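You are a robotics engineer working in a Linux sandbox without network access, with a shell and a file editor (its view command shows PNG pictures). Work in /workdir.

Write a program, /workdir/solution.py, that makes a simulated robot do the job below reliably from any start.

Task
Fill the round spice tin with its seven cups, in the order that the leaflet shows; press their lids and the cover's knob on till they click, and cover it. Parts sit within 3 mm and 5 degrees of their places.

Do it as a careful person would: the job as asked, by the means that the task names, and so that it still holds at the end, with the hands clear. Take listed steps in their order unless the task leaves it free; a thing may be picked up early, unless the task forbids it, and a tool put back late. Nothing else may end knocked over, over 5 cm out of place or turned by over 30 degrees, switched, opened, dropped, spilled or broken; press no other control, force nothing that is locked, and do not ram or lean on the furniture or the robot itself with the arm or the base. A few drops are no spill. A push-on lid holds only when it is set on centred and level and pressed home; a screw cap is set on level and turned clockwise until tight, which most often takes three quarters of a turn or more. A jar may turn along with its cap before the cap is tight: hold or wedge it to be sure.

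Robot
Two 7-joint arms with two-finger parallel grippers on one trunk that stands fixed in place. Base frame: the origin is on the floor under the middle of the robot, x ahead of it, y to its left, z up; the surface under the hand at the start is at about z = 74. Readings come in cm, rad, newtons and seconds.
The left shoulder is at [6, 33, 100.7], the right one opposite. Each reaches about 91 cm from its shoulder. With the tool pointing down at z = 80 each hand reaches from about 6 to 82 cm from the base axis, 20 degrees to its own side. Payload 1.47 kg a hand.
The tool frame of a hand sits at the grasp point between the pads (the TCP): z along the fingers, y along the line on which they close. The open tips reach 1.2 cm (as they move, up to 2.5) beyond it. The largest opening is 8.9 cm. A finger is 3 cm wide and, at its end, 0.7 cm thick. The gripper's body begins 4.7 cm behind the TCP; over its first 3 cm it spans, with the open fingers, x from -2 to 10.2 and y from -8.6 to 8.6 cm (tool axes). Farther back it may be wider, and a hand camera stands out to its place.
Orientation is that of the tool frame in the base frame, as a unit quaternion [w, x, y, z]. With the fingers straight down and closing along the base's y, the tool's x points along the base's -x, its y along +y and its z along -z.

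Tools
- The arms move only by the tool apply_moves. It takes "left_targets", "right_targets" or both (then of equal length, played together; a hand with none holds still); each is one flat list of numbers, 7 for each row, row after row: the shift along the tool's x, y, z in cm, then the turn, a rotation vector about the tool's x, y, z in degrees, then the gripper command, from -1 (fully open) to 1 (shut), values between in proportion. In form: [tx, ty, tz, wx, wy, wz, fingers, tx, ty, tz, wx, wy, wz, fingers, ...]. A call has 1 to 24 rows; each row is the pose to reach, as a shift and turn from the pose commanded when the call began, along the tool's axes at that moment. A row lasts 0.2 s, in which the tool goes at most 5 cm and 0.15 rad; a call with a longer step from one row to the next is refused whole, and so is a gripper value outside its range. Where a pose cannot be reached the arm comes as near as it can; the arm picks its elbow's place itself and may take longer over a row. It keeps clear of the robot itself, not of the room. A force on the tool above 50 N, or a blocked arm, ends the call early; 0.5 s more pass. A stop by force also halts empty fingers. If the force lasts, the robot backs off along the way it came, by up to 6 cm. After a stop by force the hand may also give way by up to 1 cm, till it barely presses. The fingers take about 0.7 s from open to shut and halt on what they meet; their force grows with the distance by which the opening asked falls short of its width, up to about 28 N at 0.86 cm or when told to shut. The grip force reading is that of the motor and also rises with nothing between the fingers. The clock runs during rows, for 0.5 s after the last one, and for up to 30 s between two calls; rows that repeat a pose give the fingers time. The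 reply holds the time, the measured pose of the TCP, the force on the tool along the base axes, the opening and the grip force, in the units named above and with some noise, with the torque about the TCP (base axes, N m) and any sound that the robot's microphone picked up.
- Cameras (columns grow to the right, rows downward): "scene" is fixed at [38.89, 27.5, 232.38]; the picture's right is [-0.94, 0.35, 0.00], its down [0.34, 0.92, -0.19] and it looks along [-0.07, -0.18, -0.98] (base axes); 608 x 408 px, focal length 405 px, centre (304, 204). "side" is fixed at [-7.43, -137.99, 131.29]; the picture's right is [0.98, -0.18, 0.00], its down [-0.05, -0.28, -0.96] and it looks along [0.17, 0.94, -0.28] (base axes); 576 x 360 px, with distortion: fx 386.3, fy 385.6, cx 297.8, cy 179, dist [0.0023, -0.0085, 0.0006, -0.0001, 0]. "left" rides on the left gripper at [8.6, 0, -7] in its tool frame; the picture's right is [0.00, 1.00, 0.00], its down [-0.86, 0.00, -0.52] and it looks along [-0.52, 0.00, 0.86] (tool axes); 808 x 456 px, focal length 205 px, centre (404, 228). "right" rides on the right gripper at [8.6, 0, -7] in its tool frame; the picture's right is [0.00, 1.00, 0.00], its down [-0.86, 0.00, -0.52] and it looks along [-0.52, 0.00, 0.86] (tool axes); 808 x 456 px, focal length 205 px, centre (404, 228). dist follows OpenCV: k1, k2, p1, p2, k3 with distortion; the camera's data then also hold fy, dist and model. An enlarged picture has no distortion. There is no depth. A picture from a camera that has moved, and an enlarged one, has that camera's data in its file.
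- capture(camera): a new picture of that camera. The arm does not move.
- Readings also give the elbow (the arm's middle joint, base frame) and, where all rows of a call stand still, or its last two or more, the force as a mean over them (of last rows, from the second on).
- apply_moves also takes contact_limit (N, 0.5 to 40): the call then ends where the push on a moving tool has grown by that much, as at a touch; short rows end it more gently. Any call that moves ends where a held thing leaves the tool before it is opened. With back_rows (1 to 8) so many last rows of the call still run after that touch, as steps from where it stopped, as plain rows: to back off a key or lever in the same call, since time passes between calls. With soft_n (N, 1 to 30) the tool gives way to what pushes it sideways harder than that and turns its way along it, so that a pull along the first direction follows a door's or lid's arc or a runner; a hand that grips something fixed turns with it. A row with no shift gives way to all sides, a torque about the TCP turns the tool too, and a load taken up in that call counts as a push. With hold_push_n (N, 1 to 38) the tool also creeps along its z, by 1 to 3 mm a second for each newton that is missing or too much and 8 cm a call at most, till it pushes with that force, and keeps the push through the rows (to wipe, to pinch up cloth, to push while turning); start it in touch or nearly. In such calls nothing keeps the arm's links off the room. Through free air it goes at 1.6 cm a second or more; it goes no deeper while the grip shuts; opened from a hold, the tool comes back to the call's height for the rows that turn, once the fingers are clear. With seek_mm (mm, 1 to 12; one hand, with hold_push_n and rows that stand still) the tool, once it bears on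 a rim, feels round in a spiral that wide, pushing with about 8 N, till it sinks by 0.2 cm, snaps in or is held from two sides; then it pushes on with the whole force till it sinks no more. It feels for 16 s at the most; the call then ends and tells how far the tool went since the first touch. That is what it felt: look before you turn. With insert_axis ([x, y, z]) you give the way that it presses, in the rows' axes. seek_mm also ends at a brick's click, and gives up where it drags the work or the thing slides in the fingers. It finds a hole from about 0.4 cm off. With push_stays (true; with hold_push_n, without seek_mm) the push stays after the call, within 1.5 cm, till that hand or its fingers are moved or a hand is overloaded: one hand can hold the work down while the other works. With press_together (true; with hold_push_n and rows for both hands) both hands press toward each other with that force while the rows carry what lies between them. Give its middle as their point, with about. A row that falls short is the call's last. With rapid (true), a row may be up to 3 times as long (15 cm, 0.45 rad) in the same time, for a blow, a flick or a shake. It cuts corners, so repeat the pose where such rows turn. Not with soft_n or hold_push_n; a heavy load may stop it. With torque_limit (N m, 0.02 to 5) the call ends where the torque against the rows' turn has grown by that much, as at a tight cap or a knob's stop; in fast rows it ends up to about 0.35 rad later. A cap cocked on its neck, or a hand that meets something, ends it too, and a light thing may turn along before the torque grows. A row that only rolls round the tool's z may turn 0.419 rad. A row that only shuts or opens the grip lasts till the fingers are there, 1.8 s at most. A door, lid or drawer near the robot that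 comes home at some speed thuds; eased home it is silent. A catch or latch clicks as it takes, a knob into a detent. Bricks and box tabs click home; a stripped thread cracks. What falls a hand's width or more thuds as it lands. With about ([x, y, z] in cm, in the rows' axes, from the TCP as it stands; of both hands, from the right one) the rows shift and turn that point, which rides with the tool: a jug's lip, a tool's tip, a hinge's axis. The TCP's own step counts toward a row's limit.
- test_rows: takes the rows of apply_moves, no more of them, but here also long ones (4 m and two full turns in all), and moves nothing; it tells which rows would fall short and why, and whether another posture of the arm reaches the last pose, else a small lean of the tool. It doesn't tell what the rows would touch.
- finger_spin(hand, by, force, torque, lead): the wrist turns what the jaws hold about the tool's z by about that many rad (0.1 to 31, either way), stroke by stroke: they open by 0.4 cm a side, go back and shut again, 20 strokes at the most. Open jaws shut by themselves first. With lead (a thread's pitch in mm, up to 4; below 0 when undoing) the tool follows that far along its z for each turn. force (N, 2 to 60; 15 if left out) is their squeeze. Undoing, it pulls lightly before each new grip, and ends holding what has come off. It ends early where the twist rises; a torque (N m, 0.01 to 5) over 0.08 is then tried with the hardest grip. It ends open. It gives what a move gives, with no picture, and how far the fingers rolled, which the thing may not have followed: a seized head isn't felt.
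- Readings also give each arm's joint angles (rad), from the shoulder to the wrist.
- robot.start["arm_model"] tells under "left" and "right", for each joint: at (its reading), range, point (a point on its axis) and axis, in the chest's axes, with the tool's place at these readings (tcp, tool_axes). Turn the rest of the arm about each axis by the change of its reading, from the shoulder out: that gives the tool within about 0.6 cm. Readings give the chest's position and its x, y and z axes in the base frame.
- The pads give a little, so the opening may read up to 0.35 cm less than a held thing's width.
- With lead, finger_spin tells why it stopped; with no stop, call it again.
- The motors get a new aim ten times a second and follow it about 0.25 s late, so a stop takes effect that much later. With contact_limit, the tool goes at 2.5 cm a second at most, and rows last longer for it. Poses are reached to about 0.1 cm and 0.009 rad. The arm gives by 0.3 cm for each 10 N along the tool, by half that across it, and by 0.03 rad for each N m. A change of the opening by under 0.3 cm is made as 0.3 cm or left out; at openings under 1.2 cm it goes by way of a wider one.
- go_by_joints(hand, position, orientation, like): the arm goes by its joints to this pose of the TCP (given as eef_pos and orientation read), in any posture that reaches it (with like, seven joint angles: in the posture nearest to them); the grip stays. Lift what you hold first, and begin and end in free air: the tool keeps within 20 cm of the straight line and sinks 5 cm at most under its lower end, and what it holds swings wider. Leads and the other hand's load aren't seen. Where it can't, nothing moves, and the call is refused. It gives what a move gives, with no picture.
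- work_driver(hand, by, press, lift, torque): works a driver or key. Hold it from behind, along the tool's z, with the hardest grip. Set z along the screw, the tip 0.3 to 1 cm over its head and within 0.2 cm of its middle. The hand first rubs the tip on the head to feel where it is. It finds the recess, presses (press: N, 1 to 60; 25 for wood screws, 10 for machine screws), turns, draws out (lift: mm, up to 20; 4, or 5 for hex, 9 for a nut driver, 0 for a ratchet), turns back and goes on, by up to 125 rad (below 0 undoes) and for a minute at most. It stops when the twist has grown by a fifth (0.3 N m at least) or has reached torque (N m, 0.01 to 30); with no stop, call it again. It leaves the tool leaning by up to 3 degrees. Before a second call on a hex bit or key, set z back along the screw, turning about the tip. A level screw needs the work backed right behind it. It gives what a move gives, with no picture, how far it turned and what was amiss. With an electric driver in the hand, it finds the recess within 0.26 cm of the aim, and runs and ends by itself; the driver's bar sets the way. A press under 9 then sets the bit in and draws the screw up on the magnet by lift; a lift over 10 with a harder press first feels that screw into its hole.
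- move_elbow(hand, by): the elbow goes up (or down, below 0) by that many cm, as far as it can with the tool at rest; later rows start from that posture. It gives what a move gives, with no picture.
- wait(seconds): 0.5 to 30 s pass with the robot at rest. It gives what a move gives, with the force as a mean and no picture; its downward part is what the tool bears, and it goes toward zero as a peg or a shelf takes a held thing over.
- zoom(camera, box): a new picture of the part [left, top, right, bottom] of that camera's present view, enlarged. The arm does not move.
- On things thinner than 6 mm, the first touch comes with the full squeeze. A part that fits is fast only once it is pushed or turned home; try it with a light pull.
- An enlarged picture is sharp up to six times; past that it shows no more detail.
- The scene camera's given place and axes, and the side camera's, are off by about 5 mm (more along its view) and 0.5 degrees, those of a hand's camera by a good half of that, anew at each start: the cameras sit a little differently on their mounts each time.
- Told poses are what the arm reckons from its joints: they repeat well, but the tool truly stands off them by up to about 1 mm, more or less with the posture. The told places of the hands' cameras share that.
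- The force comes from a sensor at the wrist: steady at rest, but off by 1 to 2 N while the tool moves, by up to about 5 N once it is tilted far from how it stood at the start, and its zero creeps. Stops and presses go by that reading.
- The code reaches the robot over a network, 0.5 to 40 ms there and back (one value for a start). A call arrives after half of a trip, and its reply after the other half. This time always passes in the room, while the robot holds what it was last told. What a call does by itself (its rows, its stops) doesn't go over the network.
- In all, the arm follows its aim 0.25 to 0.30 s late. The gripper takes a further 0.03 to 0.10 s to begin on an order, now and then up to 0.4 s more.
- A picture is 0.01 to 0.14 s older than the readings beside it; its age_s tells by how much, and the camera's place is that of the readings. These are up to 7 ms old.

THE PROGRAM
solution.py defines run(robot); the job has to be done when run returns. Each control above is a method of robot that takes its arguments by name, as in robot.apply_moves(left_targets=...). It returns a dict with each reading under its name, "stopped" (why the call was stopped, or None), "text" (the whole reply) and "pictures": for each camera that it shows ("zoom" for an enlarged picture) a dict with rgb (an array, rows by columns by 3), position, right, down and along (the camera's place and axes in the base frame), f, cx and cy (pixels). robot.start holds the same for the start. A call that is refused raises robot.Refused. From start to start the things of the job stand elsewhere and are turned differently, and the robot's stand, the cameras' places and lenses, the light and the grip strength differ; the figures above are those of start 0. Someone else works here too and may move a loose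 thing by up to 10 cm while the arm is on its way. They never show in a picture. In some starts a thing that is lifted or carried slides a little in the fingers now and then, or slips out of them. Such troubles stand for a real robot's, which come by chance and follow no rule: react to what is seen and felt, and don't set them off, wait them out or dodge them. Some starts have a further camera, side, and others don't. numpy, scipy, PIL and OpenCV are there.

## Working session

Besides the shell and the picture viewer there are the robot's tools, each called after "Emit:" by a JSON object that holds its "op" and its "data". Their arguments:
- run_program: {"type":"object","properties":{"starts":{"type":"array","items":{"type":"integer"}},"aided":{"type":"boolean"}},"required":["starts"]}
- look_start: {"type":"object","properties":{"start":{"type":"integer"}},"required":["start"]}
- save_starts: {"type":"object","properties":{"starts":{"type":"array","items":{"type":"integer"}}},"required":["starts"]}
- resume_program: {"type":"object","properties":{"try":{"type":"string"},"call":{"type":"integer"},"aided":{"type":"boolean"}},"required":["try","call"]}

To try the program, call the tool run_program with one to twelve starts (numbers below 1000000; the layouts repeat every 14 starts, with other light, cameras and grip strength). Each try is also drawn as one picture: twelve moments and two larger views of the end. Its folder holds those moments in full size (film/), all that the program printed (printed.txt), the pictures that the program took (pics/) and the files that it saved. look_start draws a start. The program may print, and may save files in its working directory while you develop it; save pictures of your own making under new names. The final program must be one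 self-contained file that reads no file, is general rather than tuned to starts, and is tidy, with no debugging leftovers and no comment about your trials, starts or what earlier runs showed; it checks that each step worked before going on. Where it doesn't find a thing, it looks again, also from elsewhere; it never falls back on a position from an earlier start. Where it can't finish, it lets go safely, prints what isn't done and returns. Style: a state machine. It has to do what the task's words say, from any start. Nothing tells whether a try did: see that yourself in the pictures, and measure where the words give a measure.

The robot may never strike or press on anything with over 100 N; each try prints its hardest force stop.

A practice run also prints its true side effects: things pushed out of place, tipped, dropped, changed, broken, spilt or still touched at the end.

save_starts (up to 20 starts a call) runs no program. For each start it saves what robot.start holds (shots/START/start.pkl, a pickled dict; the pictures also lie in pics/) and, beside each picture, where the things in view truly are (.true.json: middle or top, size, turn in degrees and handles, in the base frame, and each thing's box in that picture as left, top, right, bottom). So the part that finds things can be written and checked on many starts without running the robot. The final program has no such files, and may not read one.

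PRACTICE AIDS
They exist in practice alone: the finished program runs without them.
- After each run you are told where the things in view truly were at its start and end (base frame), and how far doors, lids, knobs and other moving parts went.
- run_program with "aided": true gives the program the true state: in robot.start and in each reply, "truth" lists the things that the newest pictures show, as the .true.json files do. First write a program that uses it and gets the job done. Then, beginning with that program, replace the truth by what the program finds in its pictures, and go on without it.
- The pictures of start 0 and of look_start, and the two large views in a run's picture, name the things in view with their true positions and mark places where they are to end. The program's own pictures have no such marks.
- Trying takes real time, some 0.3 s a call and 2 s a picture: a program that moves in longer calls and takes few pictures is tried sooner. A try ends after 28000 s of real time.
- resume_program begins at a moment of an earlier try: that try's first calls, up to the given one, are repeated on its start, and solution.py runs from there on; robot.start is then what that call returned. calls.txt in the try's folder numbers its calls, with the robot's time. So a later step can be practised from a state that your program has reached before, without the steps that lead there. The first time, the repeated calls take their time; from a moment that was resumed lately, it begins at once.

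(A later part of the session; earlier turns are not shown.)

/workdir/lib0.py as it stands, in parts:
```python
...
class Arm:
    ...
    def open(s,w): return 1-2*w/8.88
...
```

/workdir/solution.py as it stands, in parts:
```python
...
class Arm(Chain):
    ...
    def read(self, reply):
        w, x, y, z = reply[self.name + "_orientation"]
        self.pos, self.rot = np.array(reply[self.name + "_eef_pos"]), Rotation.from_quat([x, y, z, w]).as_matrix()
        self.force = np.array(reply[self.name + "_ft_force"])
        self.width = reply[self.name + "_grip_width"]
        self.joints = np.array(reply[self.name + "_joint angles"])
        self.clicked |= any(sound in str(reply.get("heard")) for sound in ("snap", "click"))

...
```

```bash
cd /workdir && cat src/p4_view.py
```

```text
# ---------------------------------------------------------------------------------------------
# Pictures

SPOKES = 72


def circle(centre, radius, count):
    """Points on level circles round a centre (x, y, z); the last two axes are (angle, xyz)."""
    spokes = at_height(unit(np.arange(count) * 360 / count), 0.0)
    return np.asarray(centre)[..., None, :] + np.asarray(radius)[..., None, None] * spokes


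def level_grid(low, high, cell, z):
    x, y = np.meshgrid(np.arange(low[0], high[0], cell), np.arange(low[1], high[1], cell), indexing="ij")
    return at_height(np.stack([x, y], -1), z)


def likeness(tints, name):
    """How like the named tint these are: 0 to 1."""
    tint = np.array(TINTS[name])
    spread = np.r_[0.5, [0.055 + 0.12 * length(tint[1:])] * 2]
    return np.exp(-0.5 * (((tints - tint) / spread) ** 2).sum(-1) ** 2 / 2)


class Sighting(namedtuple("Sighting", "kind name pixel score view")):
    """A thing on the table as one picture shows it."""

    @property
    def xy(self):
        return self.view.cast(self.pixel, TABLE + RINGS[self.kind].height)[:2]


class View:
    """A hand camera's picture. Its place takes in what is known of the error of the camera's mount."""

    def __init__(self, picture, arm):
        self.arm = arm
        self.told_place = np.array(picture["position"])
        self.told_axes = Rotation.from_matrix(np.c_[picture["right"], picture["down"], picture["along"]]).as_matrix()
        self.focal, self.centre = picture["f"], np.array([picture["cx"], picture["cy"]]) - 0.5
        self.colour = np.log(cv2.GaussianBlur(np.float32(picture["rgb"]), (0, 0), 0.7) + 8)
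        self.size = np.array(self.colour.shape[1::-1])
        red, green, blue = cv2.split(self.colour)
        chroma = cv2.GaussianBlur(cv2.merge([red - green, blue - green]), (0, 0), 1.3)
        self.tints = np.dstack([self.colour.mean(2), chroma])
        self.fingers = np.zeros(self.size[::-1], np.uint8)
        for side in (1, -1):
            corners = self.project(arm.pos + finger_points(arm.width) * [1, side, 1] @ arm.rot.T)
            cv2.fillConvexPoly(self.fingers, cv2.convexHull(np.int32(corners)), 255)

    def frame(self):
        """The camera's place, axes and focal length."""
        shift, turn, scale = np.split(self.arm.mount_error, [3, 6])
        axes = self.told_axes @ cv2.Rodrigues(turn)[0]
        return self.told_place + self.told_axes @ shift, axes, self.focal * (1 + scale[0])

    def project(self, points):
        place, axes, focal = self.frame()
        local = (points - place) @ axes
        return self.centre + focal * local[..., :2] / np.maximum(local[..., 2:], 0.01)

    def cast(self, pixels, z):
        """Where the rays of these pixels meet the level z."""
        place, axes, focal = self.frame()
        rays = at_height((pixels - self.centre) / focal, 1.0) @ axes.T
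        return place + rays * ((z - place[2]) / np.minimum(rays[..., 2], -0.01))[..., None]

    def shows(self, points, margin=3):
        pixels = self.project(points)
        return ((pixels > margin) & (pixels < self.size - margin)).all(-1)

    def slant(self, point):
        """How far from straight down the camera looks at a point, as a slope."""
        return length((point - self.told_place)[:2]) / (self.told_place - point)[2]

    def sample(self, points, image):
        """The image's values at a two-dimensional array of points."""
        pixels = np.clip(self.project(points), -10, 2000).astype(np.float32)
        return cv2.remap(image, pixels, None, cv2.INTER_LINEAR, borderMode=cv2.BORDER_REPLICATE)

    def tint(self, centre, radii):
        """The tints, against the table's, on circles round a point: (radius, angle, tint)."""
        return self.sample(circle(centre, np.array(radii), 36), self.tints) - self.arm.table_tint

    def round_spots(self, ring, low, high):
        """The points between two corners round which the picture's edges run in a circle like this ring."""
        cell = 0.15 if ring.radius < 5 else 0.3
        z = TABLE + ring.height
        corners = self.cast(self.size * [[0, 0], [0, 1], [1, 0], [1, 1]], z)[:, :2]
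        low = np.maximum(low, corners.min(0)) - ring.radius
        high = np.minimum(high, corners.max(0)) + ring.radius
        if (high - low).min() < 2 * ring.radius:
            return []
        grid = level_grid(low, high, cell, z)
        colour = self.sample(grid, self.colour)
        dx, dy = (cv2.Sobel(colour, cv2.CV_32F, *order, scale=1 / 8) for order in ((0, 1), (1, 0)))
        xx, yy, xy = (cv2.GaussianBlur(t.mean(2), (0, 0), 0.8) for t in (dx * dx, dy * dy, dx * dy))
        weight = np.float32(self.shows(grid)) / (xx + yy + 0.035 ** 2)
        span = np.arange(-int(ring.radius / cell) - 3, int(ring.radius / cell) + 4)
        spokes = span[:, None] + 1j * span
        band = np.exp(-0.5 * ((abs(spokes) - ring.radius / cell) / 0.8) ** 2)
        kernel = band / band.sum() * np.exp(2j * np.angle(spokes))
        roundness = (cv2.filter2D((xx - yy) * weight, -1, np.float32(kernel.real))
                     + cv2.filter2D(2 * xy * weight, -1, np.float32(kernel.imag)))
        return grid[(roundness > 0.35) & (roundness == cv2.dilate(roundness, np.ones((9, 9))))]

    def clear(self, points):
        """Whether each of an array of points is in the picture and not behind a finger."""
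        return self.shows(points) & (self.sample(points, self.fingers) == 0)

    def bared(self, foot, ring, rings):
        """For each spoke of one of a thing's rings, whether no higher ring hides it."""
        pixels = self.project(circle(foot + ring.height * UP, ring.radius, SPOKES))
        return np.all([(length((self.cast(pixels, foot[2] + height) - foot)[:, :2]) > radius) | (height <= ring.height)
                       for radius, height, _ in rings], 0)

    def edge(self, foot, ring, band, rings):
        """The pixels of the strongest edge within a band round one of a thing's rings, spoke by spoke."""
        centre = foot + ring.height * UP
        step = length(centre - self.told_place) / self.focal / 3
        points = circle(centre, ring.radius + np.arange(-band, band, step), SPOKES)
        slope = gaussian_filter1d(self.sample(points, self.colour), 2.5, axis=0, order=1, mode="nearest")
        strength = ring.contrast * slope.mean(2) if ring.contrast else length(slope) / 1.7
        best = strength.argmax(0), np.arange(SPOKES)
        good = (best[0] > 1) & (best[0] < len(points) - 2) & (strength[best] > 0.008)
        return self.project(points[best][good & self.clear(points).all(0) & self.bared(foot, ring, rings)])

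    def outline(self, feet, rings, reach=0.2):
        """For each of some places close together, how well a thing's rings there would follow the picture's edges."""
        feet, score = np.atleast_2d(feet), 0.0
        for ring in rings:
            points = circle(feet[:, None] + ring.height * UP, ring.radius + np.array([-reach, 0, reach]), SPOKES)
            colours = self.sample(points.reshape(-1, SPOKES, 3), self.colour)
            inner, on, outer = colours.reshape(points.shape).swapaxes(0, 1)
            if ring.contrast:
                across = np.maximum(0, 1.7 * ring.contrast * (outer - inner).mean(-1))
            else:
                across = np.maximum(length(outer - on), length(on - inner))
            along = length(on - np.roll(on, 2, 1))
            seen = self.clear(points[:, 1]) & self.bared(feet.mean(0), ring, rings)
            score += (across / (across + along + 0.15) * seen).mean(1)
        return score

    def search(self, feet, rings, likelihoods=1.0):
        """Of many places, the one where a thing's outline best suits the picture."""
        feet = feet.reshape(-1, 3)
        return feet[(likelihoods * self.outline(feet, rings, 0.1)).argmax()]

    def fit(self, foot, rings, bands, spread=(2, 2, 0.001, 0.15), swell=0.0):
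        """Refine where a thing is from the edges of its outline. Its swell is by what share it looks too large;
        the spread tells how far x, y, z and swell may be off. Returns foot, swell and the share of a ring found."""
        eye, start = self.frame()[0], np.r_[foot, swell]
        guess, share = start, 0.0
        for band in bands:
            sized = [ring._replace(radius=ring.radius * (1 + guess[3])) for ring in rings]
            edges = [self.edge(guess[:3], ring, band, sized) for ring in sized]
            if sum(map(len, edges)) < 12:
                return start[:3], swell, 0.0
            slopes = (self.cast(np.vstack(edges), eye[2] - 1) - eye)[:, :2]
            radii, heights, _ = np.repeat(rings, [len(edge) for edge in edges], 0).T

            def gaps(values):
                points = eye[:2] + slopes * (eye[2] - values[2] - heights)[:, None]
                return length(points - values[:2]) - radii * (1 + values[3])

            guess = least_squares(lambda v: np.r_[0.4 * np.arcsinh(gaps(v) * 6 / band), (v - start) / spread],
                                  guess, xtol=1e-6).x
            share = (abs(gaps(guess)) < 0.1).sum() / SPOKES
        return guess[:3], guess[3], share

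    def appraise(self, kind, centre):
        """What a round spot shows, if it is of this kind, and how much it looks the part: 0 to 1."""
        if kind == "cup":
            inside, outside = self.tint(centre, [0.5, 1.0, 1.4, 1.8]), self.tint(centre, [2.8, 3.0])
            scores = {name: likeness(inside, name).mean() - likeness(outside, name).mean() for name in SPICES}
            return max(scores.items(), key=lambda item: item[1])
        if kind == "lid":
            window, ring, outside = (likeness(self.tint(centre, r), "white") for r in ([1.5], [2.15], [3.4]))
            return kind, ring.mean() - 0.35 * window.mean() - 0.7 * outside.mean()
        if kind == "knob":
            inside, outside = self.tint(centre, [0.2, 0.6, 1.0]), self.tint(centre, [2.0])
            return kind, likeness(inside, "black").mean() * min(1, 1.6 * likeness(outside, "table").mean())
        inside = self.tint(centre, np.linspace(2, 8, 25))
        steel = ((inside[..., 0] > -0.1) & (abs(inside[..., 1] - 0.07) < 0.15)).mean()
        plain = np.exp(-(np.abs(np.diff(inside[..., 0], axis=0)).mean() / 0.03) ** 2)
        return kind, steel * plain if kind == "cover" else min(1, 2 * steel) * (1 - plain)

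    def sightings(self, kinds, low=WORK_AREA[0], high=WORK_AREA[1]):
        """The things of these kinds that the picture shows on the table."""
        found = []
        for kind in kinds:
            ring = RINGS[kind]
            for spot in self.round_spots(ring, low, high):
                if self.appraise(kind, spot)[1] > 0.2:
                    foot, swell, share = self.fit(at_height(spot, TABLE), [ring], (0.45, 0.2))
                    centre = foot + ring.height * UP
                    name, score = self.appraise(kind, centre)
                    score *= min(1, share / 0.55) * np.exp(-(swell * ring.radius / 0.3) ** 2)
                    if score > 0.25:
                        found.append(Sighting(kind, name, self.project(centre), score, self))
        return found
```

```bash
cd /workdir && cat src/p5_scene.py src/p6_plan.py
```

```text
# ---------------------------------------------------------------------------------------------
# What is on the table

def table_tint(views):
    """The tint of the table, which fills most of the work area, in one camera's pictures."""
    grid = level_grid([32, -40], [80, 40], 0.5, TABLE)
    return np.median(np.vstack([view.sample(grid, view.tints)[view.shows(grid)] for view in views]), 0)


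def group(sightings, tolerance):
    """Sightings grouped by the thing that they show, the best of each group first."""
    groups = []
    for sighting in sorted(sightings, key=lambda s: -s.score):
        for members in groups:
            if members[0].name == sighting.name and length(middle(members) - sighting.xy) < tolerance:
                if all(s.view is not sighting.view for s in members):
                    members.append(sighting)
                break
        else:
            groups.append([sighting])
    return groups


def certainty(sightings):
    """How sure a group of sightings is: 0 to 3."""
    return sum(s.score for s in sightings[:3])


def middle(sightings):
    return np.average([s.xy for s in sightings], axis=0, weights=[s.score for s in sightings])


def identify(sightings, wanted, tolerance):
    """The surest groups of sightings that fit a list of names, with no two things in one place.
    The large things go first, so what lies in the tin is not taken to be on the table."""
    chosen, wanted = [], list(wanted)
    for members in sorted(group(sightings, tolerance), key=lambda g: (RINGS[g[0].kind].radius < 5, -certainty(g))):
        place, radius = middle(members), RINGS[members[0].kind].radius
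        apart = all(length(place - middle(other)) > radius + RINGS[other[0].kind].radius for other in chosen)
        if certainty(members) > 1 and apart and members[0].name in wanted:
            wanted.remove(members[0].name)
            chosen.append(members)
    return chosen


def calibrate(arms, groups):
    """Find the errors of the cameras' mounts that make the sightings of each thing agree."""

    def misfit(errors):
        for arm, error in zip(arms, errors.reshape(len(arms), -1)):
            arm.mount_error = error * MOUNT_SPREAD
        misses = [errors]
        for members in groups:
            places, weights = np.array([s.xy for s in members]), np.array([s.score for s in members])
            misses.append(np.ravel((places - np.average(places, 0, weights)) * weights[:, None] / 0.05))
        return np.concatenate(misses)

    misfit(least_squares(misfit, np.zeros(len(MOUNT_SPREAD) * len(arms)), loss="soft_l1").x)


def shape_match(kind, grid, axes, views):
    """For each direction of a thing's axis and each point of a grid on the table, how well the pictures suit
    the thing being there so. Level cuts through it are compared with where they agree on its colour."""
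    profile, radius, offsets = PROFILES[kind], BODIES[kind][0][0], grid[:55, :55] - grid[27, 27]
    match = np.zeros((len(axes), *grid.shape[:2]), np.float32)
    for height in radius * np.array([1, 1.45, 1.7, 1.9]):
        points, colour, count = grid + height * UP, 0.0, 0.1
        for view in views:
            tints, shown = view.sample(points, view.tints) - view.arm.table_tint, view.shows(points)
            colour += shown * (np.clip(tints[..., 0], -0.2, 0.5) / 0.7 if kind == "cup" else likeness(tints, "black"))
            count += shown
        for i, axis in enumerate(axes):
            cut = offsets if axis[2] else offsets + (height - radius) * UP
            along, out = cut @ axis, length(np.cross(cut, axis))
            depth = np.max([np.min([r - out, along - low, high - along], 0) for r, low, high in profile], 0)
            inner, outer = (np.maximum(side * depth, 0) * np.exp(-(depth / 0.25) ** 2) for side in (1, -1))
            match[i] += cv2.filter2D(np.float32(colour / count), -1, inner / inner.sum() - outer / outer.sum()) / 4
    return match


def spice_votes(foot, yaw, views):
    """Above zero if this end of a lying cup shows spice; below zero if it mirrors the table, as the bottom does."""
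    radius, _, end = PROFILES["cup"][0]
    axis, steps = at_height(unit(yaw), 0.0), np.linspace(-0.8, 0.8, 3)[:, None]
    points = foot + end * axis + (radius + 0.3 + steps[:, None]) * UP + steps * np.cross(axis, UP)
    votes = 0.0
    for view in views:
        ray = view.told_place - points[1, 1]
        tint = np.median(view.sample(points, view.tints), (0, 1)) - view.arm.table_tint
        votes += view.shows(points).all() * max(0, ray @ axis / length(ray) - 0.1) * np.sign(length(tint[1:]) - 0.08)
    return votes


@dataclass(eq=False)
class Thing:
    kind: str
    name: str
    foot: np.ndarray        # the middle of its underside
    base: object = None     # what it has been set on or in
    seated: bool = False    # whether it is known to sit right there
    fast: bool = False      # whether it has clicked there
    tipped: bool = False    # whether it lies on its side, with its top toward yaw
    yaw: float = 0.0        # how it is turned, if that shows
    swell: float = 0.0      # by what share it last looked too large

    @property
    def xy(self):
        return self.foot[:2]

    @property
    def body(self):
        return BODIES["tipped " + self.kind if self.tipped else self.kind]

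    @property
    def hold(self):
        return HOLDS["tipped " + self.kind if self.tipped else self.kind]

    @property
    def top(self):
        return self.foot + self.body[-1][1] * UP

    @property
    def done(self):
        return self.kind == "tin" or self.fast or self.seated and not FITS[self.kind].click

    def note_click(self):
        self.seated, self.fast, self.foot = True, True, self.foot - FITS[self.kind].click * UP


class Scene:
    """The things of the job, and a height map of everything else."""

    CELL = 0.4
    LEVELS = np.array([0, 1.5, 3, 4.5, 6, 7.5, 9, 10.5, 12, 14, 17])

    def __init__(self, things, views):
        self.things = things
        self.tin, self.cover = self.named("tin"), self.named("cover")
        grid = level_grid(*WORK_AREA, self.CELL, TABLE)
        shown, clear = np.zeros((2, len(self.LEVELS), *grid.shape[:2]))
        for view in views:
            mask = self.open_table(view)
            for level, height in enumerate(self.LEVELS):
                points = grid + height * UP
                inside = view.shows(points)
                shown[level] += inside
                clear[level] += inside & (view.sample(points, mask) > 200)
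        free = clear > 0
        bare = cv2.morphologyEx(np.uint8(clear[0] > 0.3 * shown[0]), cv2.MORPH_CLOSE, np.ones((3, 3)))
        self.bare = self.CELL * cv2.distanceTransform(bare, cv2.DIST_L2, 5)
        before_table = np.cumsum(self.bare > 2, 0) == 0
        free[0] = (bare > 0) | before_table & (grid[..., 0] < 38) & (abs(grid[..., 1]) < 42)
        self.room = np.array([self.CELL * cv2.distanceTransform(np.uint8(layer), cv2.DIST_L2, 5) - self.CELL
                              for layer in np.logical_or.accumulate(free)])

    def named(self, name):
        return next(thing for thing in self.things if thing.name == name)

    def carried_by(self, base):
        return [thing for thing in self.things if thing.base is base]

    def open_table(self, view):
        """A mask of the picture: where it shows bare table or a thing of the job."""
        tints = cv2.GaussianBlur(view.tints, (0, 0), 1.2) - view.arm.table_tint
        table = (length(tints[..., 1:]) < 0.06) & (tints[..., 0] < 0.5) & (tints[..., 0] > -1.1)
        mask = cv2.morphologyEx(np.uint8(table) * 255, cv2.MORPH_OPEN, np.ones((5, 5)))
        for thing in self.things:
            radius, top = thing.body[0][0] + 0.8, max(RINGS[thing.kind].height, thing.body[0][1])
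            outline = circle(thing.foot + np.outer([0, top], UP), radius, 24).reshape(-1, 3)
            if view.shows(outline, -60).any():
                cv2.fillConvexPoly(mask, cv2.convexHull(np.int32(np.clip(view.project(outline), -5000, 5000))), 255)
        return mask

    def cells(self, points):
        index = np.int32((points[..., :2] - WORK_AREA[0]) / self.CELL + 0.5)
        return tuple(np.moveaxis(np.clip(index, 0, np.array(self.bare.shape) - 1), -1, 0))

    def clearance(self, points, radii, ignore=()):
        """For each set of balls (the last axis but one), the gap to the nearest obstacle."""
        z = points[..., 2] - radii
        level = np.maximum(np.searchsorted(self.LEVELS, z - TABLE - 0.3) - 1, 0)
        gap = self.room[(level, *self.cells(points))] - radii
        for thing in self.things:
            if thing in ignore:
                continue
            out, over = length(points[..., :2] - thing.xy), points[..., 2] - thing.foot[2]
            faces = [(out - radius, over - top) for radius, top in thing.body]
            if thing.kind == "tin":
                faces.append((abs(out - RINGS["tin"].radius + 0.1) - 0.1, over - RINGS["tin"].height))
            for beside, above in faces:
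                apart = np.hypot(np.maximum(beside, 0), np.maximum(above, 0)) + np.minimum(np.maximum(beside, above), 0)
                gap = np.minimum(gap, apart - radii)
        return gap.min(-1)

    def find_tipped(self, thing, views, missing):
        """See whether a thing lies on its side: where it was sighted or, if it is missing, where the table was bare."""
        grid, yaws = level_grid(*WORK_AREA, 0.15, TABLE), np.arange(0, 360, 5)
        if thing in missing:
            likely = (self.bare[self.cells(grid)] > 0) & (self.clearance(grid[:, :, None], np.zeros(1), missing) > 0.5)
        else:
            likely = length(grid - thing.foot) < 2
        match = likely * shape_match(thing.kind, grid, [*at_height(unit(yaws), 0.0), UP], views)
        best, x, y = np.unravel_index(match.argmax(), match.shape)
        thing.tipped = bool(best < len(yaws) and match.max() > 0.25)
        if thing.tipped:
            thing.foot, thing.yaw = grid[x, y], yaws[best]
            if thing.kind == "cup":
                thing.yaw = max(thing.yaw, thing.yaw + 180, key=lambda yaw: spice_votes(thing.foot, yaw, views))

    def well(self, spice, xy=None, yaw=None):
        xy, yaw = self.tin.xy if xy is None else xy, self.tin.yaw if yaw is None else yaw
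        return xy if LEAFLET[spice] is None else xy + WELL_PITCH * unit(yaw + LEAFLET[spice])

    def seat(self, thing, base):
        """Where a thing's foot is when it is on its base."""
        return np.r_[self.well(thing.name) if thing.kind == "cup" else base.xy, base.foot[2] + FITS[thing.kind].rest]

    def shift(self, thing, xy):
        """Note a thing's new place; what it carries goes with it."""
        thing.foot = at_height(xy, thing.foot[2])
        for part in self.carried_by(thing):
            self.shift(part, self.seat(part, thing))

    def tin_circles(self, xy, yaw):
        """For each spice, the circle that shows on top of its place, as (foot, ring), if the tin stands so."""
        for spice in LEAFLET:
            cup = self.named(spice)
            top = (self.carried_by(cup) or [cup])[0] if cup.base else self.tin
            yield at_height(self.well(spice, xy, yaw), top.foot[2]), RINGS[top.kind] if cup.base else WELL

    def measure_tin(self, view):
        """Find the tin's place and turn from its rim and its wells. Returns whether the picture bore them out."""
        rim, _, share = view.fit(self.tin.foot, OUTLINES["tin"], (0.8, 0.3))
        if share < 0.3:
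            return False
        yaws = self.tin.yaw + np.arange(-30, 30, 1.5)
        yaw = yaws[sum(view.outline(feet, [ring]) for feet, ring in self.tin_circles(rim[:2], yaws)).argmax()]
        for band in (0.35, 0.25):
            edges = [view.cast(view.edge(foot, ring, band, [ring]), foot[2] + ring.height)
                     for foot, ring in self.tin_circles(rim[:2], yaw)]

            def gaps(values):
                pairs = zip(edges, self.tin_circles(rim[:2], values[0]))
                return np.hstack([length((edge - foot)[:, :2]) - ring.radius for edge, (foot, ring) in pairs] + [0])

            yaw = least_squares(gaps, [yaw], loss="cauchy", f_scale=0.1).x[0]
        if (abs(gaps([yaw])) < 0.15).sum() < 80:
            return False
        self.tin.yaw = yaw
        self.shift(self.tin, rim)
        return True

    def measure(self, thing, view):
        """Measure a thing anew in a picture from close by. Returns how far that is from where it was thought
        to be. A picture that only grazes the thing bears it out, but does not place it."""
        before = thing.xy
        if thing is self.tin:
            found = self.measure_tin(view)
        else:
            rings = OUTLINES[thing.kind]
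            foot = view.search(level_grid(before - 0.96, before + 1, 0.08, thing.foot[2]), rings)
            foot, thing.swell, share = view.fit(foot, rings, (0.22, 0.15))
            found = share > 0.25 and abs(thing.swell) < 0.02 + 0.2 / rings[0].radius
            if found and view.slant(thing.top) < 2:
                self.shift(thing, foot)
        if not found:
            raise Trouble(f"the {thing.name} is not to be seen where it was")
        return length(thing.xy - before)

    def confirm(self, thing, view):
        """Make sure from a picture that a thing sits where it was put."""
        self.measure(thing, view)
        if thing.base and length(thing.xy - self.seat(thing, thing.base)[:2]) > 0.45:
            raise Trouble(f"the {thing.name} is not in its place")
        thing.seated = thing.base is not None


# ---------------------------------------------------------------------------------------------
# Planning: which arm takes a thing, at what attitude, and along which way

LEANS = np.array([-32, -25, -18, -12, -6, 0, 6, 12, 18, 25, 32, 40, 48, 55])
ROLLS = np.arange(-140, 141, 7)
FOLDED = 2.6    # the elbow's angle beyond which the wrist comes close to the trunk
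DETOURS = ((7, 0), (0, 8), (14, 3), (7, 12), (22, 12))    # how far to draw in toward the shoulder, and to rise

# The ways to take a tipped thing, the best first: the hand's yaw against the thing's, and by how much the hand then
# changes its lean. A right angle stands the thing up; with none it only goes where there is more room.
TIPPED_WAYS = ((0, 90), (180, -90), (0, 0), (180, 0), (90, 0), (-90, 0))

# The arm, its two poses, the room for its open fingers, and the spot of the table if the thing only goes there.
Transfer = namedtuple("Transfer", "arm pick place room spot")


def finger_tip(opening):
    """How far the finger tips reach beyond the TCP; they swing on links."""
    return np.sqrt(5.5 ** 2 - (opening / 2 - 0.89) ** 2) - 3.0


def finger_points(opening):
    """Points on one finger, in the tool's frame."""
    half, tip = opening / 2, finger_tip(opening)
    pad = [(x, half + y, tip - z) for x in (-1.5, -0.75, 0, 0.75, 1.5) for y in (0, 0.7) for z in np.arange(0, 4, 0.65)]
    rib = [(x, half + 1.3, tip - z) for x in (-0.75, 0, 0.75) for z in np.arange(0.8, 4, 0.65)]
    return np.array(pad + rib)


def gripper_balls(opening):
    """The gripper as balls in the tool's frame: rows of (x, y, z, radius)."""
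    half, tip = opening / 2, finger_tip(opening)
    knuckle = [(0, half + y, tip - z, r) for y, z, r in ((1.0, 4.8, 1.5), (2.1, 6.3, 1.9), (3.2, 7.8, 2.1))]
    body = [(0, 3, -7.2, 2.7), (-1, 2, -10.5, 4.2)]
    half_hand = np.vstack([np.pad(finger_points(opening), ((0, 0), (0, 1))), knuckle, body])
    camera_and_wrist = [(8.6, 0, -7, 2.1), (5.5, 0, -7, 1.8), (0, 0, -16, 5.5), (0, 0, -23, 6)]
    return np.vstack([half_hand, half_hand * [1, -1, 1, 1], camera_and_wrist])


def load_balls(thing, grip, lean):
    """The underside of a held thing as balls in the tool's frame; grip is where its foot is in that frame."""
    if thing.tipped:
        return [[0, 0, finger_tip(thing.hold.width), thing.body[0][0] + 0.7]]
    points = circle(np.zeros(3), thing.body[0][0] * np.array([0.6, 1]), 24).reshape(-1, 3)
    return np.c_[grip + points @ attitude(0, lean), np.zeros(len(points))]


def grasp_poses(hold, foot, yaw, lean):
    """The poses in which the gripper holds a thing whose foot is at this point."""
    yaw, lean = np.broadcast_arrays(np.atleast_1d(yaw), lean)
    slope = np.maximum(np.sin(np.radians(abs(lean))), 1e-6)
    height = np.clip(hold.floor + 1.5 * slope, hold.low, hold.high)
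    along_tip = np.sign(lean) * np.minimum(0, (height - hold.floor) / slope - 1.5)
    rot = attitude(yaw, lean)
    pos = foot + height[:, None] * UP - along_tip[:, None] * rot[..., 0] - finger_tip(hold.width) * rot[..., 2]
    return np.c_[pos, yaw, lean]


def lean_pairs(turn):
    """The indices of the leans, for pick and place, that differ by about this turn."""
    return np.argwhere(abs(LEANS - LEANS[:, None] - turn) <= 0.2 * abs(turn))


def raised(poses, foot):
    """The poses straight above these, at the height at which things are carried."""
    return poses + np.r_[0, 0, CARRY_HEIGHT - foot[2], 0, 0]


def lookout(poses, foot):
    """The raised poses, shifted so that the camera sees past the fingers to what is below."""
    poses = raised(poses, foot)
    poses[..., :2] -= (2 + 0.11 * poses[..., 4:]) * unit(poses[..., 3])
    return poses


class Planner:
    def __init__(self, arms):
        self.arms, self.scene = arms, None

    def other(self, arm):
        return next(other for other in self.arms if other is not arm)

    def clearance(self, arm, poses, joints, balls, ignore=()):
        """For each pose, the gap between the arm and the nearest obstacle or the resting arm."""
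        points = poses[:, None, :3] + balls[:, :3] @ attitude(poses[:, 3], poses[:, 4]).transpose(0, 2, 1)
        _, _, places, axes = arm.forward(joints)
        points = np.concatenate([points, places[:, [5]] + np.array([[-5], [5]]) * axes[:, [5]]], 1)
        radii = np.r_[balls[:, 3], 4.5, 4.5]
        gap = (length(points[..., :2] - self.other(arm).rest_pose[:2]) - radii).min(1) - 13
        return np.minimum(gap, self.scene.clearance(points, radii, ignore)) if self.scene else gap

    def stances(self, arm, thing, foot, hold, room, yaw=None):
        """For each lean, the best pose in which an arm holds a thing at a place, and its merit (-inf for none)."""
        rolls = ROLLS if yaw is None else [wrap(yaw - arm.heading(foot))]
        lean, roll = (grid.ravel() for grid in np.meshgrid(LEANS, rolls, indexing="ij"))
        poses = grasp_poses(hold, foot, arm.heading(foot) + roll, lean)
        merit = np.full(len(poses), -np.inf)
        tried = np.flatnonzero((arm.reach(poses) < 92) & (abs(roll * lean) < np.where(lean < 0, 4200, 2800)))
        balls, ignore = gripper_balls(hold.width + room), [thing, *self.scene.carried_by(thing)]
        for stage, least in ((poses, 0.15), (lookout(poses, foot), 0.6), (raised(poses, foot), 0.6)):
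            if len(tried):
                joints, reached = arm.solve(stage[tried])
                gap = self.clearance(arm, stage[tried], joints, balls, ignore)
                if stage is poses:
                    merit[tried] = 2 * np.sqrt(np.clip(gap, 0, 1.5)) - 0.002 * abs(roll[tried])
                merit[tried] -= np.maximum([0.9, 0.5] - joints[:, [3, 5]], 0) @ [0.5, 0.8]
                merit[tried] -= 2 * np.maximum(joints[:, 3] - FOLDED, 0)
                good = reached & (gap > least)
                merit[tried[~good]], tried = -np.inf, tried[good]
        best = merit.reshape(len(LEANS), -1).argmax(1) + len(rolls) * np.arange(len(LEANS))
        return poses[best], merit[best] - 0.015 * abs(LEANS) - 0.2 * (LEANS < 0)

    def press_stance(self, thing):
        """The arm and the pose for pressing on a thing's top with shut fingers."""
        options = [(arm, *self.stances(arm, thing, thing.top, HOLDS["top"], 0)) for arm in self.arms]
        arm, poses, merit = max(options, key=lambda option: (option[2] - 0.03 * abs(LEANS)).max())
        if not np.isfinite(merit).any():
            raise Trouble(f"no clear way to press the {thing.name}")
        return arm, poses[(merit - 0.03 * abs(LEANS)).argmax()]

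    def transfer(self, thing, goal):
        """How to take a thing to its goal. If no arm can do that in one go, or if the thing sits there badly
        or has tipped over, how to take it to a free spot of the table."""
        hold = thing.hold
        places = {arm: self.stances(arm, thing, goal, HOLDS[thing.kind], LEAST_ROOM) for arm in self.arms}
        ways = [(thing.yaw + yaw, turn) for yaw, turn in TIPPED_WAYS] if thing.tipped else [(None, 0)]
        for (yaw, turn), room in product(ways, (hold.room, LEAST_ROOM)):
            picks = {arm: self.stances(arm, thing, thing.foot, hold, room, yaw) for arm in self.arms}
            pair = None if thing.base or thing.tipped else self.best_pair(thing, goal, picks, places, turn)
            if pair:
                return Transfer(*pair, room, None)
            for spot in self.spots(thing, picks, places, turn)[:12]:
                stops = {arm: self.stances(arm, thing, spot, hold, hold.room) for arm in self.arms}
                pair = self.best_pair(thing, spot, picks, stops, turn)
                if pair:
                    return Transfer(*pair, room, spot)
        raise Trouble(f"no clear way to move the {thing.name}")

    def best_pair(self, thing, goal, picks, places, turn):
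        """The best pick and place by one arm whose leans differ by this turn."""
        options = [(picks[arm][1][i] + places[arm][1][j] + 0.06 * abs(LEANS[j] - LEANS[i]),
                    arm, picks[arm][0][i], places[arm][0][j]) for arm in picks for i, j in lean_pairs(turn)]
        for merit, arm, pick, place in sorted(options, key=lambda option: -option[0]):
            ends = raised(pick, thing.foot), lookout(place, goal)
            grip = (thing.foot - pick[:3]) @ attitude(*pick[3:])
            if np.isfinite(merit) and self.route(arm, *ends, thing.hold.width, thing, grip) is not None:
                return arm, pick, place
        return None

    def spots(self, thing, picks, places, turn):
        """Free spots of the table for a thing, the best first, given the stances in which each arm can bring
        it and take it on."""
        hold, radius = thing.hold, thing.body[0][0]
        spots = level_grid([30, -40], [84, 60], 2.5, TABLE).reshape(-1, 3)
        room = np.minimum(self.scene.bare[self.scene.cells(spots)] - 2,
                          self.scene.clearance(spots[:, None] + 0.5 * UP, np.zeros(1), [thing])) - radius
        spots, room = spots[room > 1.2], room[room > 1.2]
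        brought, taken = np.zeros((2, len(spots)), bool)
        for arm in self.arms:
            arrivals = [LEANS[j] for i, j in lean_pairs(turn) if np.isfinite(picks[arm][1][i])]
            for lean, brings, takes in zip(LEANS, np.isin(LEANS, arrivals), np.isfinite(places[arm][1])):
                if brings or takes and 0 <= lean < 20:
                    poses = grasp_poses(hold, spots, arm.heading(spots) - 0.4 * arm.side * lean, lean)
                    joints, reached = arm.solve(raised(poses, spots[0]))
                    reached &= (joints[:, 3] < FOLDED) & (arm.reach(spots) > 34) & (arm.side * spots[:, 1] > -12)
                    brought, taken = brought | reached & brings, taken | reached & takes
        stretch = np.max([arm.reach(spots) for arm in self.arms], 0)
        merit = 100 * taken + 5 * np.minimum(room, 4) - 0.5 * np.maximum(stretch, 55) - 0.1 * length(spots - thing.foot)
        if thing.tipped:
            merit += 2 * np.minimum(length(spots - self.scene.tin.foot), 26)
            brought &= (length(spots - thing.foot) > 6) | (turn != 0)
        return spots[brought][np.argsort(-merit[brought])]

    def route(self, arm, start, goal, opening, held=None, grip=None):
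        """Close-set poses from a start to a goal, clear of everything, or None. A cup is kept upright."""
        ends = np.array([start, goal], float)
        balls, ignore = gripper_balls(opening), []
        if held:
            balls, ignore = np.vstack([balls, load_balls(held, grip, start[4])]), [held, *self.scene.carried_by(held)]
        ways, cramped = [[]], []
        for share in (1,) if held and held.kind in ("cup", "cover") else (1, 0.5, 0):
            for back, up in DETOURS:
                vias = ends * [1, 1, 1, 1, share] + np.c_[-back * unit(arm.heading(ends)), [[up, 0, 0]] * 2]
                ways += [vias[:1], vias[1:], vias]
            ways.append([[*arm.open_air, 0, share * start[4]]])
        for vias in ways:
            poses = arm.sweep([ends[0], *vias, ends[1]])
            joints, reached = arm.solve(poses)
            if reached[1:].all() and (abs(np.diff(joints, axis=0)) < 0.9).all():
                gap = self.clearance(arm, poses, joints, balls, ignore)
                if gap.min() > min(1.2, gap[0], gap[-1]) - 0.1:
                    if joints[:, 3].max() < max(FOLDED, *joints[[0, -1], 3]) + 0.15:
                        return poses
                    cramped.append(poses)
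        return cramped[0] if cramped else None
```

```bash
cd /workdir && cat src/p7_job.py
```

```text
# ---------------------------------------------------------------------------------------------
# The job

# The poses from which the left hand looks over the table; the right hand's mirror them. The second tour is
# for when the first has missed something, or the job is stuck.
TOURS = (
    [(50, 18, 112, -140, 0), (52, 27, 110, -80, 0), (42, 25, 108, 0, 10), (60, 26, 108, 20, 20), (62, 10, 108, -15, 28),
     (46, 6, 96, 0, 0), (54, 10, 96, -150, 0)],
    [(36, 8, 102, -90, 10), (40, 8, 112, -60, 0), (40, 22, 110, 60, 10), (56, 20, 108, 50, 20), (64, 22, 104, -20, 30),
     (66, 0, 104, -50, 28)],
)
PATIENCE = 10


class Job:
    """A state machine: each state does one step, checks it, and returns the state to follow.

    survey > choose > look > approach > grasp > carry > aim > set_down > release > check > choose ... > finish
             choose > press > check
             choose > look > approach > grasp > carry > put_aside > check
             choose > straddle > grasp > carry > put_aside > survey

    A step that goes wrong leads to recover, which puts down what is held and starts from a new survey.
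    A part is put aside on the table if it has to change hands, does not sit right or does not click,
    and to stand it up if it has tipped over.
    """

    def __init__(self, robot):
        self.robot, self.arms = robot, [Arm(robot, "left"), Arm(robot, "right")]
        self.planner = Planner(self.arms)
        names = [*LEAFLET, *["lid"] * len(LEAFLET), "knob", "cover", "tin"]
        self.things = [Thing("cup" if name in SPICES else name, name, np.zeros(3)) for name in names]
        self.scene = self.arm = self.thing = self.base = self.plan = None
        self.grip = None    # from the TCP to the foot of the held thing, in the tool's frame
        self.attempt = 0    # how often the present state has come round since a part was last done

    def run(self):
        state, visits = self.begin, []
        while state:
            visits.append((state, self.undone()))
            self.attempt = visits.count(visits[-1])
            state = state if self.attempt <= PATIENCE else self.give_up
            try:
                state = state()
            except (Trouble, self.robot.Refused) as trouble:
                print(f"In {state.__name__}: {trouble}.")
                state = None if state == self.give_up else self.recover
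        print("Not done: " + ", ".join(self.undone()) + "." if self.undone() else "The tin is filled and covered.")

    # Helpers

    def undone(self):
        return [thing.name for thing in self.things if not thing.done]

    def travel(self, arm, goal):
        """Take an arm through free air to a pose, with the other arm out of the way."""
        other = self.planner.other(arm)
        if not other.resting and goal is not arm.rest_pose:
            self.travel(other, other.rest_pose)
        held = self.thing if self.grip is not None and arm is self.arm else None
        poses = self.planner.route(arm, arm.pose, goal, arm.width, held, self.grip)
        if poses is None:
            raise Trouble(f"no clear way for the {arm.name} arm")
        arm.follow(poses)

    def park(self):
        for arm in self.arms:
            if not arm.resting:
                self.travel(arm, arm.rest_pose)

    def rise(self):
        """Go straight up until the finger tips, and what they hold, are at the height for carrying."""
        arm = self.arm
        under_tips = arm.pos + finger_tip(arm.width) * arm.rot[:, 2] - 1.3 * UP
        lowest = under_tips if self.grip is None else self.held_foot()
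        if lowest[2] < CARRY_HEIGHT - 0.3 and not arm.move(arm.aim + (CARRY_HEIGHT - lowest[2]) * UP):
            raise Trouble(arm.hindrance)

    def descend(self, z, step):
        self.arm.lower(z, step)
        if self.arm.pos[2] > z + 0.3:
            raise Trouble(f"something is in the way of the fingers at the {self.thing.name}")

    def let_go(self):
        if self.arm.opening == 0:
            self.arm.move(opening=self.arm.width + LEAST_ROOM)
        self.grip = None
        self.rise()

    def held_foot(self):
        return self.arm.pos + self.arm.rot @ self.grip

    def check_grip(self):
        if abs(self.arm.width - self.thing.hold.width + 0.06) > (0.9 if self.thing.tipped else 0.35):
            raise Trouble(f"the fingers do not hold the {self.thing.name}")

    def goal(self):
        return self.scene.seat(self.thing, self.base) if self.plan.spot is None else self.plan.spot

    # States

    def begin(self):
        """Turn the elbows in, and the hands so that their cameras face outward."""
        for self.arm in self.arms:
            self.arm.go([*self.arm.pos, 0, 0])
        return self.survey

    def survey(self):
        """Look over the table with both hands, and find whatever has not been put in place yet."""
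        loose = sorted((thing for thing in self.things if not thing.seated), key=lambda thing: thing.base is not None)
        names, views = [thing.name for thing in loose], []
        for tour in TOURS:
            for arm in self.arms:
                self.arm = arm
                for pose in tour:
                    self.travel(arm, np.array(pose) * [1, arm.side, 1, arm.side, 1])
                    if arm.opening < FULLY_OPEN - 0.5:
                        arm.move(opening=FULLY_OPEN)
                    views.append(arm.look(FAR_BOX))
                if arm.table_tint is None:
                    arm.table_tint = table_tint([view for view in views if view.arm is arm])
            sightings = [sighting for view in views for sighting in view.sightings(RINGS)]
            for tolerance in (1.6, 0.5) if self.scene is None else ():
                groups = identify(sightings, names, tolerance)
                calibrate(self.arms, [members for members in groups if members[0].kind in ("cup", "lid")])
            groups = identify(sightings, names, 0.7)
            if len(groups) == len(names) and self.attempt < 3 and not any(thing.tipped for thing in loose):
                break
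        for members in groups:
            thing = next(thing for thing in loose if thing.name == members[0].name)
            loose.remove(thing)
            thing.foot, thing.base = at_height(middle(members), TABLE), None
            thing.tipped = thing.tipped and certainty(members) < 2.8
            if thing.tipped:
                self.scene.find_tipped(thing, views, [])
        missing = [thing for thing in loose if not thing.base]
        for i, thing in enumerate(missing):
            if self.scene and thing.kind in PROFILES:
                self.scene.find_tipped(thing, views, missing[i:])
            if not thing.tipped:
                raise Trouble(f"cannot find the {thing.name}")
        scene = self.scene = self.planner.scene = Scene(self.things, views)
        scene.shift(scene.cover, scene.cover.xy)
        if not any(scene.measure_tin(view) for view in sorted(views, key=lambda view: view.slant(scene.tin.foot))):
            raise Trouble("cannot make out the tin's wells")
        return self.choose

    def choose(self):
        """Pick the next part: the cups in the leaflet's order, then each lid, the knob, and the cover."""
        scene = self.scene
        cups = [scene.named(spice) for spice in LEAFLET]
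        lids = [thing for thing in self.things if thing.kind == "lid" and not thing.base]
        steps = [(cup, scene.tin) for cup in cups] + [((scene.carried_by(cup) or lids).pop(0), cup) for cup in cups]
        for self.thing, self.base in steps + [(scene.named("knob"), scene.cover), (scene.cover, scene.tin)]:
            if not self.thing.seated:
                self.plan = self.planner.transfer(self.thing, scene.seat(self.thing, self.base))
                self.arm = self.plan.arm
                return self.straddle if self.thing.tipped else self.look
            if not self.thing.done:
                return self.press
        return self.finish

    def look(self):
        """Measure the part from close by. The cover will hide the tin, so the tin is measured beforehand."""
        thing, arm = self.thing, self.arm
        if thing is self.scene.cover and self.plan.spot is None:
            self.travel(arm, lookout(self.plan.place, self.goal()))
            self.scene.measure(self.base, arm.look(WIDE_BOX))
        self.travel(arm, lookout(self.plan.pick, thing.foot))
        return self.choose if self.scene.measure(thing, arm.look(WIDE_BOX)) > 0.8 else self.approach

    def approach(self):
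        """Bring the open fingers down round the part, looking just above it and again when there."""
        thing, arm, hold = self.thing, self.arm, self.thing.hold
        pick = grasp_poses(hold, thing.foot, arm.yaw, arm.lean)[0]
        arm.move(raised(pick, thing.foot)[:3], opening=hold.width + self.plan.room, rest=3)
        for z, step in ((pick[2] + 3, 0.3), (pick[2], 0.15)):
            self.descend(z, step)
            if self.scene.measure(thing, arm.look(WIDE_BOX if thing is self.scene.cover else CLOSE_BOX)) > 0.6:
                raise Trouble(f"the {thing.name} has moved")
            arm.nudge(at_height(grasp_poses(hold, thing.foot, arm.yaw, arm.lean)[0], z))
        return self.grasp

    def straddle(self):
        """Bring the open fingers down round a part that lies on its side."""
        thing, arm, pick = self.thing, self.arm, self.plan.pick
        self.travel(arm, raised(pick, thing.foot))
        arm.move(opening=thing.hold.width + self.plan.room, rest=3)
        self.descend(pick[2], 0.15)
        return self.grasp

    def grasp(self):
        thing, arm = self.thing, self.arm
        arm.move(opening=0)
        self.check_grip()
        self.grip = (thing.foot - arm.pos) @ arm.rot * [1, 0, 1]
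        self.rise()
        return self.carry

    def carry(self):
        self.travel(self.arm, lookout(self.plan.place, self.goal()))
        self.check_grip()
        return self.aim if self.plan.spot is None else self.put_aside

    def put_aside(self):
        """Set the part down on the table. If it had tipped over, a new survey tells how it stands now."""
        thing, arm, place = self.thing, self.arm, self.plan.place
        arm.move(at_height(place, arm.aim[2]))
        self.descend(place[2] + 2, 0.3)
        arm.lower(place[2] - 1, 0.1)
        thing.foot, thing.base = self.plan.spot, None
        self.let_go()
        arm.move(lookout(place, thing.foot)[:3])
        return self.survey if thing.tipped else self.check

    def aim(self):
        """Measure what takes the part, and how the part now lies in the fingers: it may have slid down."""
        thing, arm = self.thing, self.arm
        view = arm.look(WIDE_BOX)
        if thing is not self.scene.cover and self.scene.measure(self.base, view) > 0.8:
            raise Trouble(f"the {self.base.name} has moved")
        if thing is not self.scene.cover:
            view = arm.look(CLOSE_BOX)
        rings, grasped, slides = OUTLINES[thing.kind], self.held_foot(), np.arange(0, 1.6, 0.05)
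        foot = view.search(grasped - np.outer(slides, UP), rings, 1 - 0.3 * slides)
        foot, _, share = view.fit(foot, rings, (0.22, 0.15), (0.07, 0.07, 0.5, 0.025), thing.swell)
        if share > 0.2:
            self.grip = (at_height(foot, min(foot[2], grasped[2])) - arm.pos) @ arm.rot * [1, 0, 1]
        return self.set_down

    def set_down(self):
        """Lower the part to its place. If it rests on a rim, feel for the place round about."""
        arm, fit = self.arm, FITS[self.thing.kind]
        depth = fit.entry - fit.rest
        seated = self.goal() - attitude(arm.yaw, arm.lean) @ self.grip
        hover, highest, arm.clicked = seated[2] + depth + 0.4, -np.inf, False
        arm.move(at_height(seated, arm.aim[2]))
        arm.lower(hover + 0.1, 0.3)
        for offset in feeling_pattern(1.3 * fit.play):
            if arm.pos[2] > hover + 0.5:
                break
            arm.nudge(at_height(seated[:2] + offset, hover))
            arm.lower(seated[2] - 1.5, 0.1)
            self.check_grip()
            if arm.pos[2] < max(seated[2] + 0.4 * depth, highest - 0.6 * depth):
                return self.release
            highest = max(highest, arm.pos[2])
            arm.move(at_height(arm.aim, hover))
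        raise Trouble(f"the {self.thing.name} does not go into its place")

    def release(self):
        thing, arm = self.thing, self.arm
        thing.foot, thing.base = at_height(self.held_foot(), self.goal()[2]), self.base
        if arm.clicked:
            thing.note_click()
        self.let_go()
        arm.move(lookout(self.plan.place, thing.foot)[:3])
        return self.check

    def check(self):
        """See that the part is in its place; if it does not seem so, look again from higher up."""
        thing, arm = self.thing, self.arm
        try:
            self.scene.confirm(thing, arm.look(WIDE_BOX))
        except Trouble:
            arm.move(arm.aim + 3 * UP)
            self.scene.confirm(thing, arm.look(WIDE_BOX))
        return self.choose

    def press(self):
        """Push on the part's top with shut fingers, harder and harder, until it clicks."""
        thing = self.thing
        self.arm, pose = self.planner.press_stance(thing)
        arm = self.arm
        self.travel(arm, lookout(pose, thing.top))
        self.scene.measure(thing, arm.look(WIDE_BOX))
        pose = grasp_poses(HOLDS["top"], thing.top, arm.yaw, arm.lean)[0]
        arm.move(raised(pose, thing.top)[:3], opening=0, rest=5)
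        arm.lower(pose[2] + 0.8, 0.3)
        arm.move(rest=3)
        idle, arm.clicked, thing.seated = arm.force, False, False
        arm.lower(pose[2] - 0.6, 0.12)
        touch, push = arm.pos, np.zeros(3)
        if abs(touch[2] - pose[2]) > 0.45:
            raise Trouble(f"the top of the {thing.name} is not at its height")
        while not arm.clicked and push[2] < HARDEST_PRESS and arm.pos[2] > touch[2] - 0.8:
            if not arm.move(arm.aim + np.r_[0.025 * push[:2], -0.3], step=0.15, rest=2):
                break
            push = arm.force - idle
        arm.move(touch + 0.2 * UP, step=0.3)
        if not arm.clicked:
            raise Trouble(f"the {thing.name} did not click")
        thing.note_click()
        self.rise()
        arm.move(lookout(pose, thing.top)[:3], opening=4)
        return self.check

    def finish(self):
        self.park()

    def recover(self):
        """Put back what is still held, and draw the hand up. What has fallen counts as tipped until it is seen
        to stand. Once the tin is covered there is nothing to survey."""
        arm = self.arm
        if self.grip is not None and arm.width > self.thing.hold.width / 2:
            self.rise()
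            self.travel(arm, raised(self.plan.pick, self.thing.foot))
            arm.lower(self.plan.pick[2] - 0.8, 0.2)
            if arm.pos[2] > self.plan.pick[2] + 1.5:
                raise Trouble(f"the {self.thing.name} cannot be put back")
        elif self.grip is not None:
            self.thing.tipped = self.thing.kind in PROFILES
        self.let_go()
        return self.choose if self.scene and self.scene.cover.base else self.survey

    def give_up(self):
        if self.grip is not None:
            self.arm.lower(self.arm.pos[2] - self.held_foot()[2] + TABLE - 0.5, 0.2)
        self.let_go()
        self.park()


def feeling_pattern(step):
    """Offsets from the middle outward, in rings."""
    return np.vstack([[0, 0]] + [ring * step * unit(np.arange(0, 360, 60 / ring)) for ring in (1, 2, 3)])


def run(robot):
    Job(robot).run()
```

```bash
cd /workdir && cat src/p*.py > solution.py && cp solution.py final_v1.py && python3 -m py_compile solution.py && wc solution.py && tail -5 solution.py && (python3 -m pyflakes solution.py 2>&1 | head) ; grep -n -E "open\(|np\.load|pickle|truth|imwrite|savez" solution.py; python3 - <<'E'
import ast,re,collections
src=open('/workdir/solution.py').read()
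t=ast.parse(src)
names=set()
for n in ast.walk(t):
    if isinstance(n,(ast.FunctionDef,ast.ClassDef)): names.add(n.name)
    if isinstance(n,ast.Name) and isinstance(n.ctx,ast.Store): names.add(n.id)
    if isinstance(n,ast.Attribute) and isinstance(n.ctx,ast.Store): names.add(n.attr)
    if isinstance(n,ast.arg): names.add(n.arg)
    if isinstance(n,ast.alias): names.add(n.asname or n.name)
c=collections.Counter(re.findall(r'\w+',src))
print([n for n in names if c[n]<2])
E
md5sum solution.py
```

```text
 1340  8224 67094 solution.py
    return np.vstack([[0, 0]] + [ring * step * unit(np.arange(0, 360, 60 / ring)) for ring in (1, 2, 3)])


def run(robot):
    Job(robot).run()
python3.13: No module named pyflakes
[]
72cd0409e9715c9de80d4f686f40f0a8  solution.py
```

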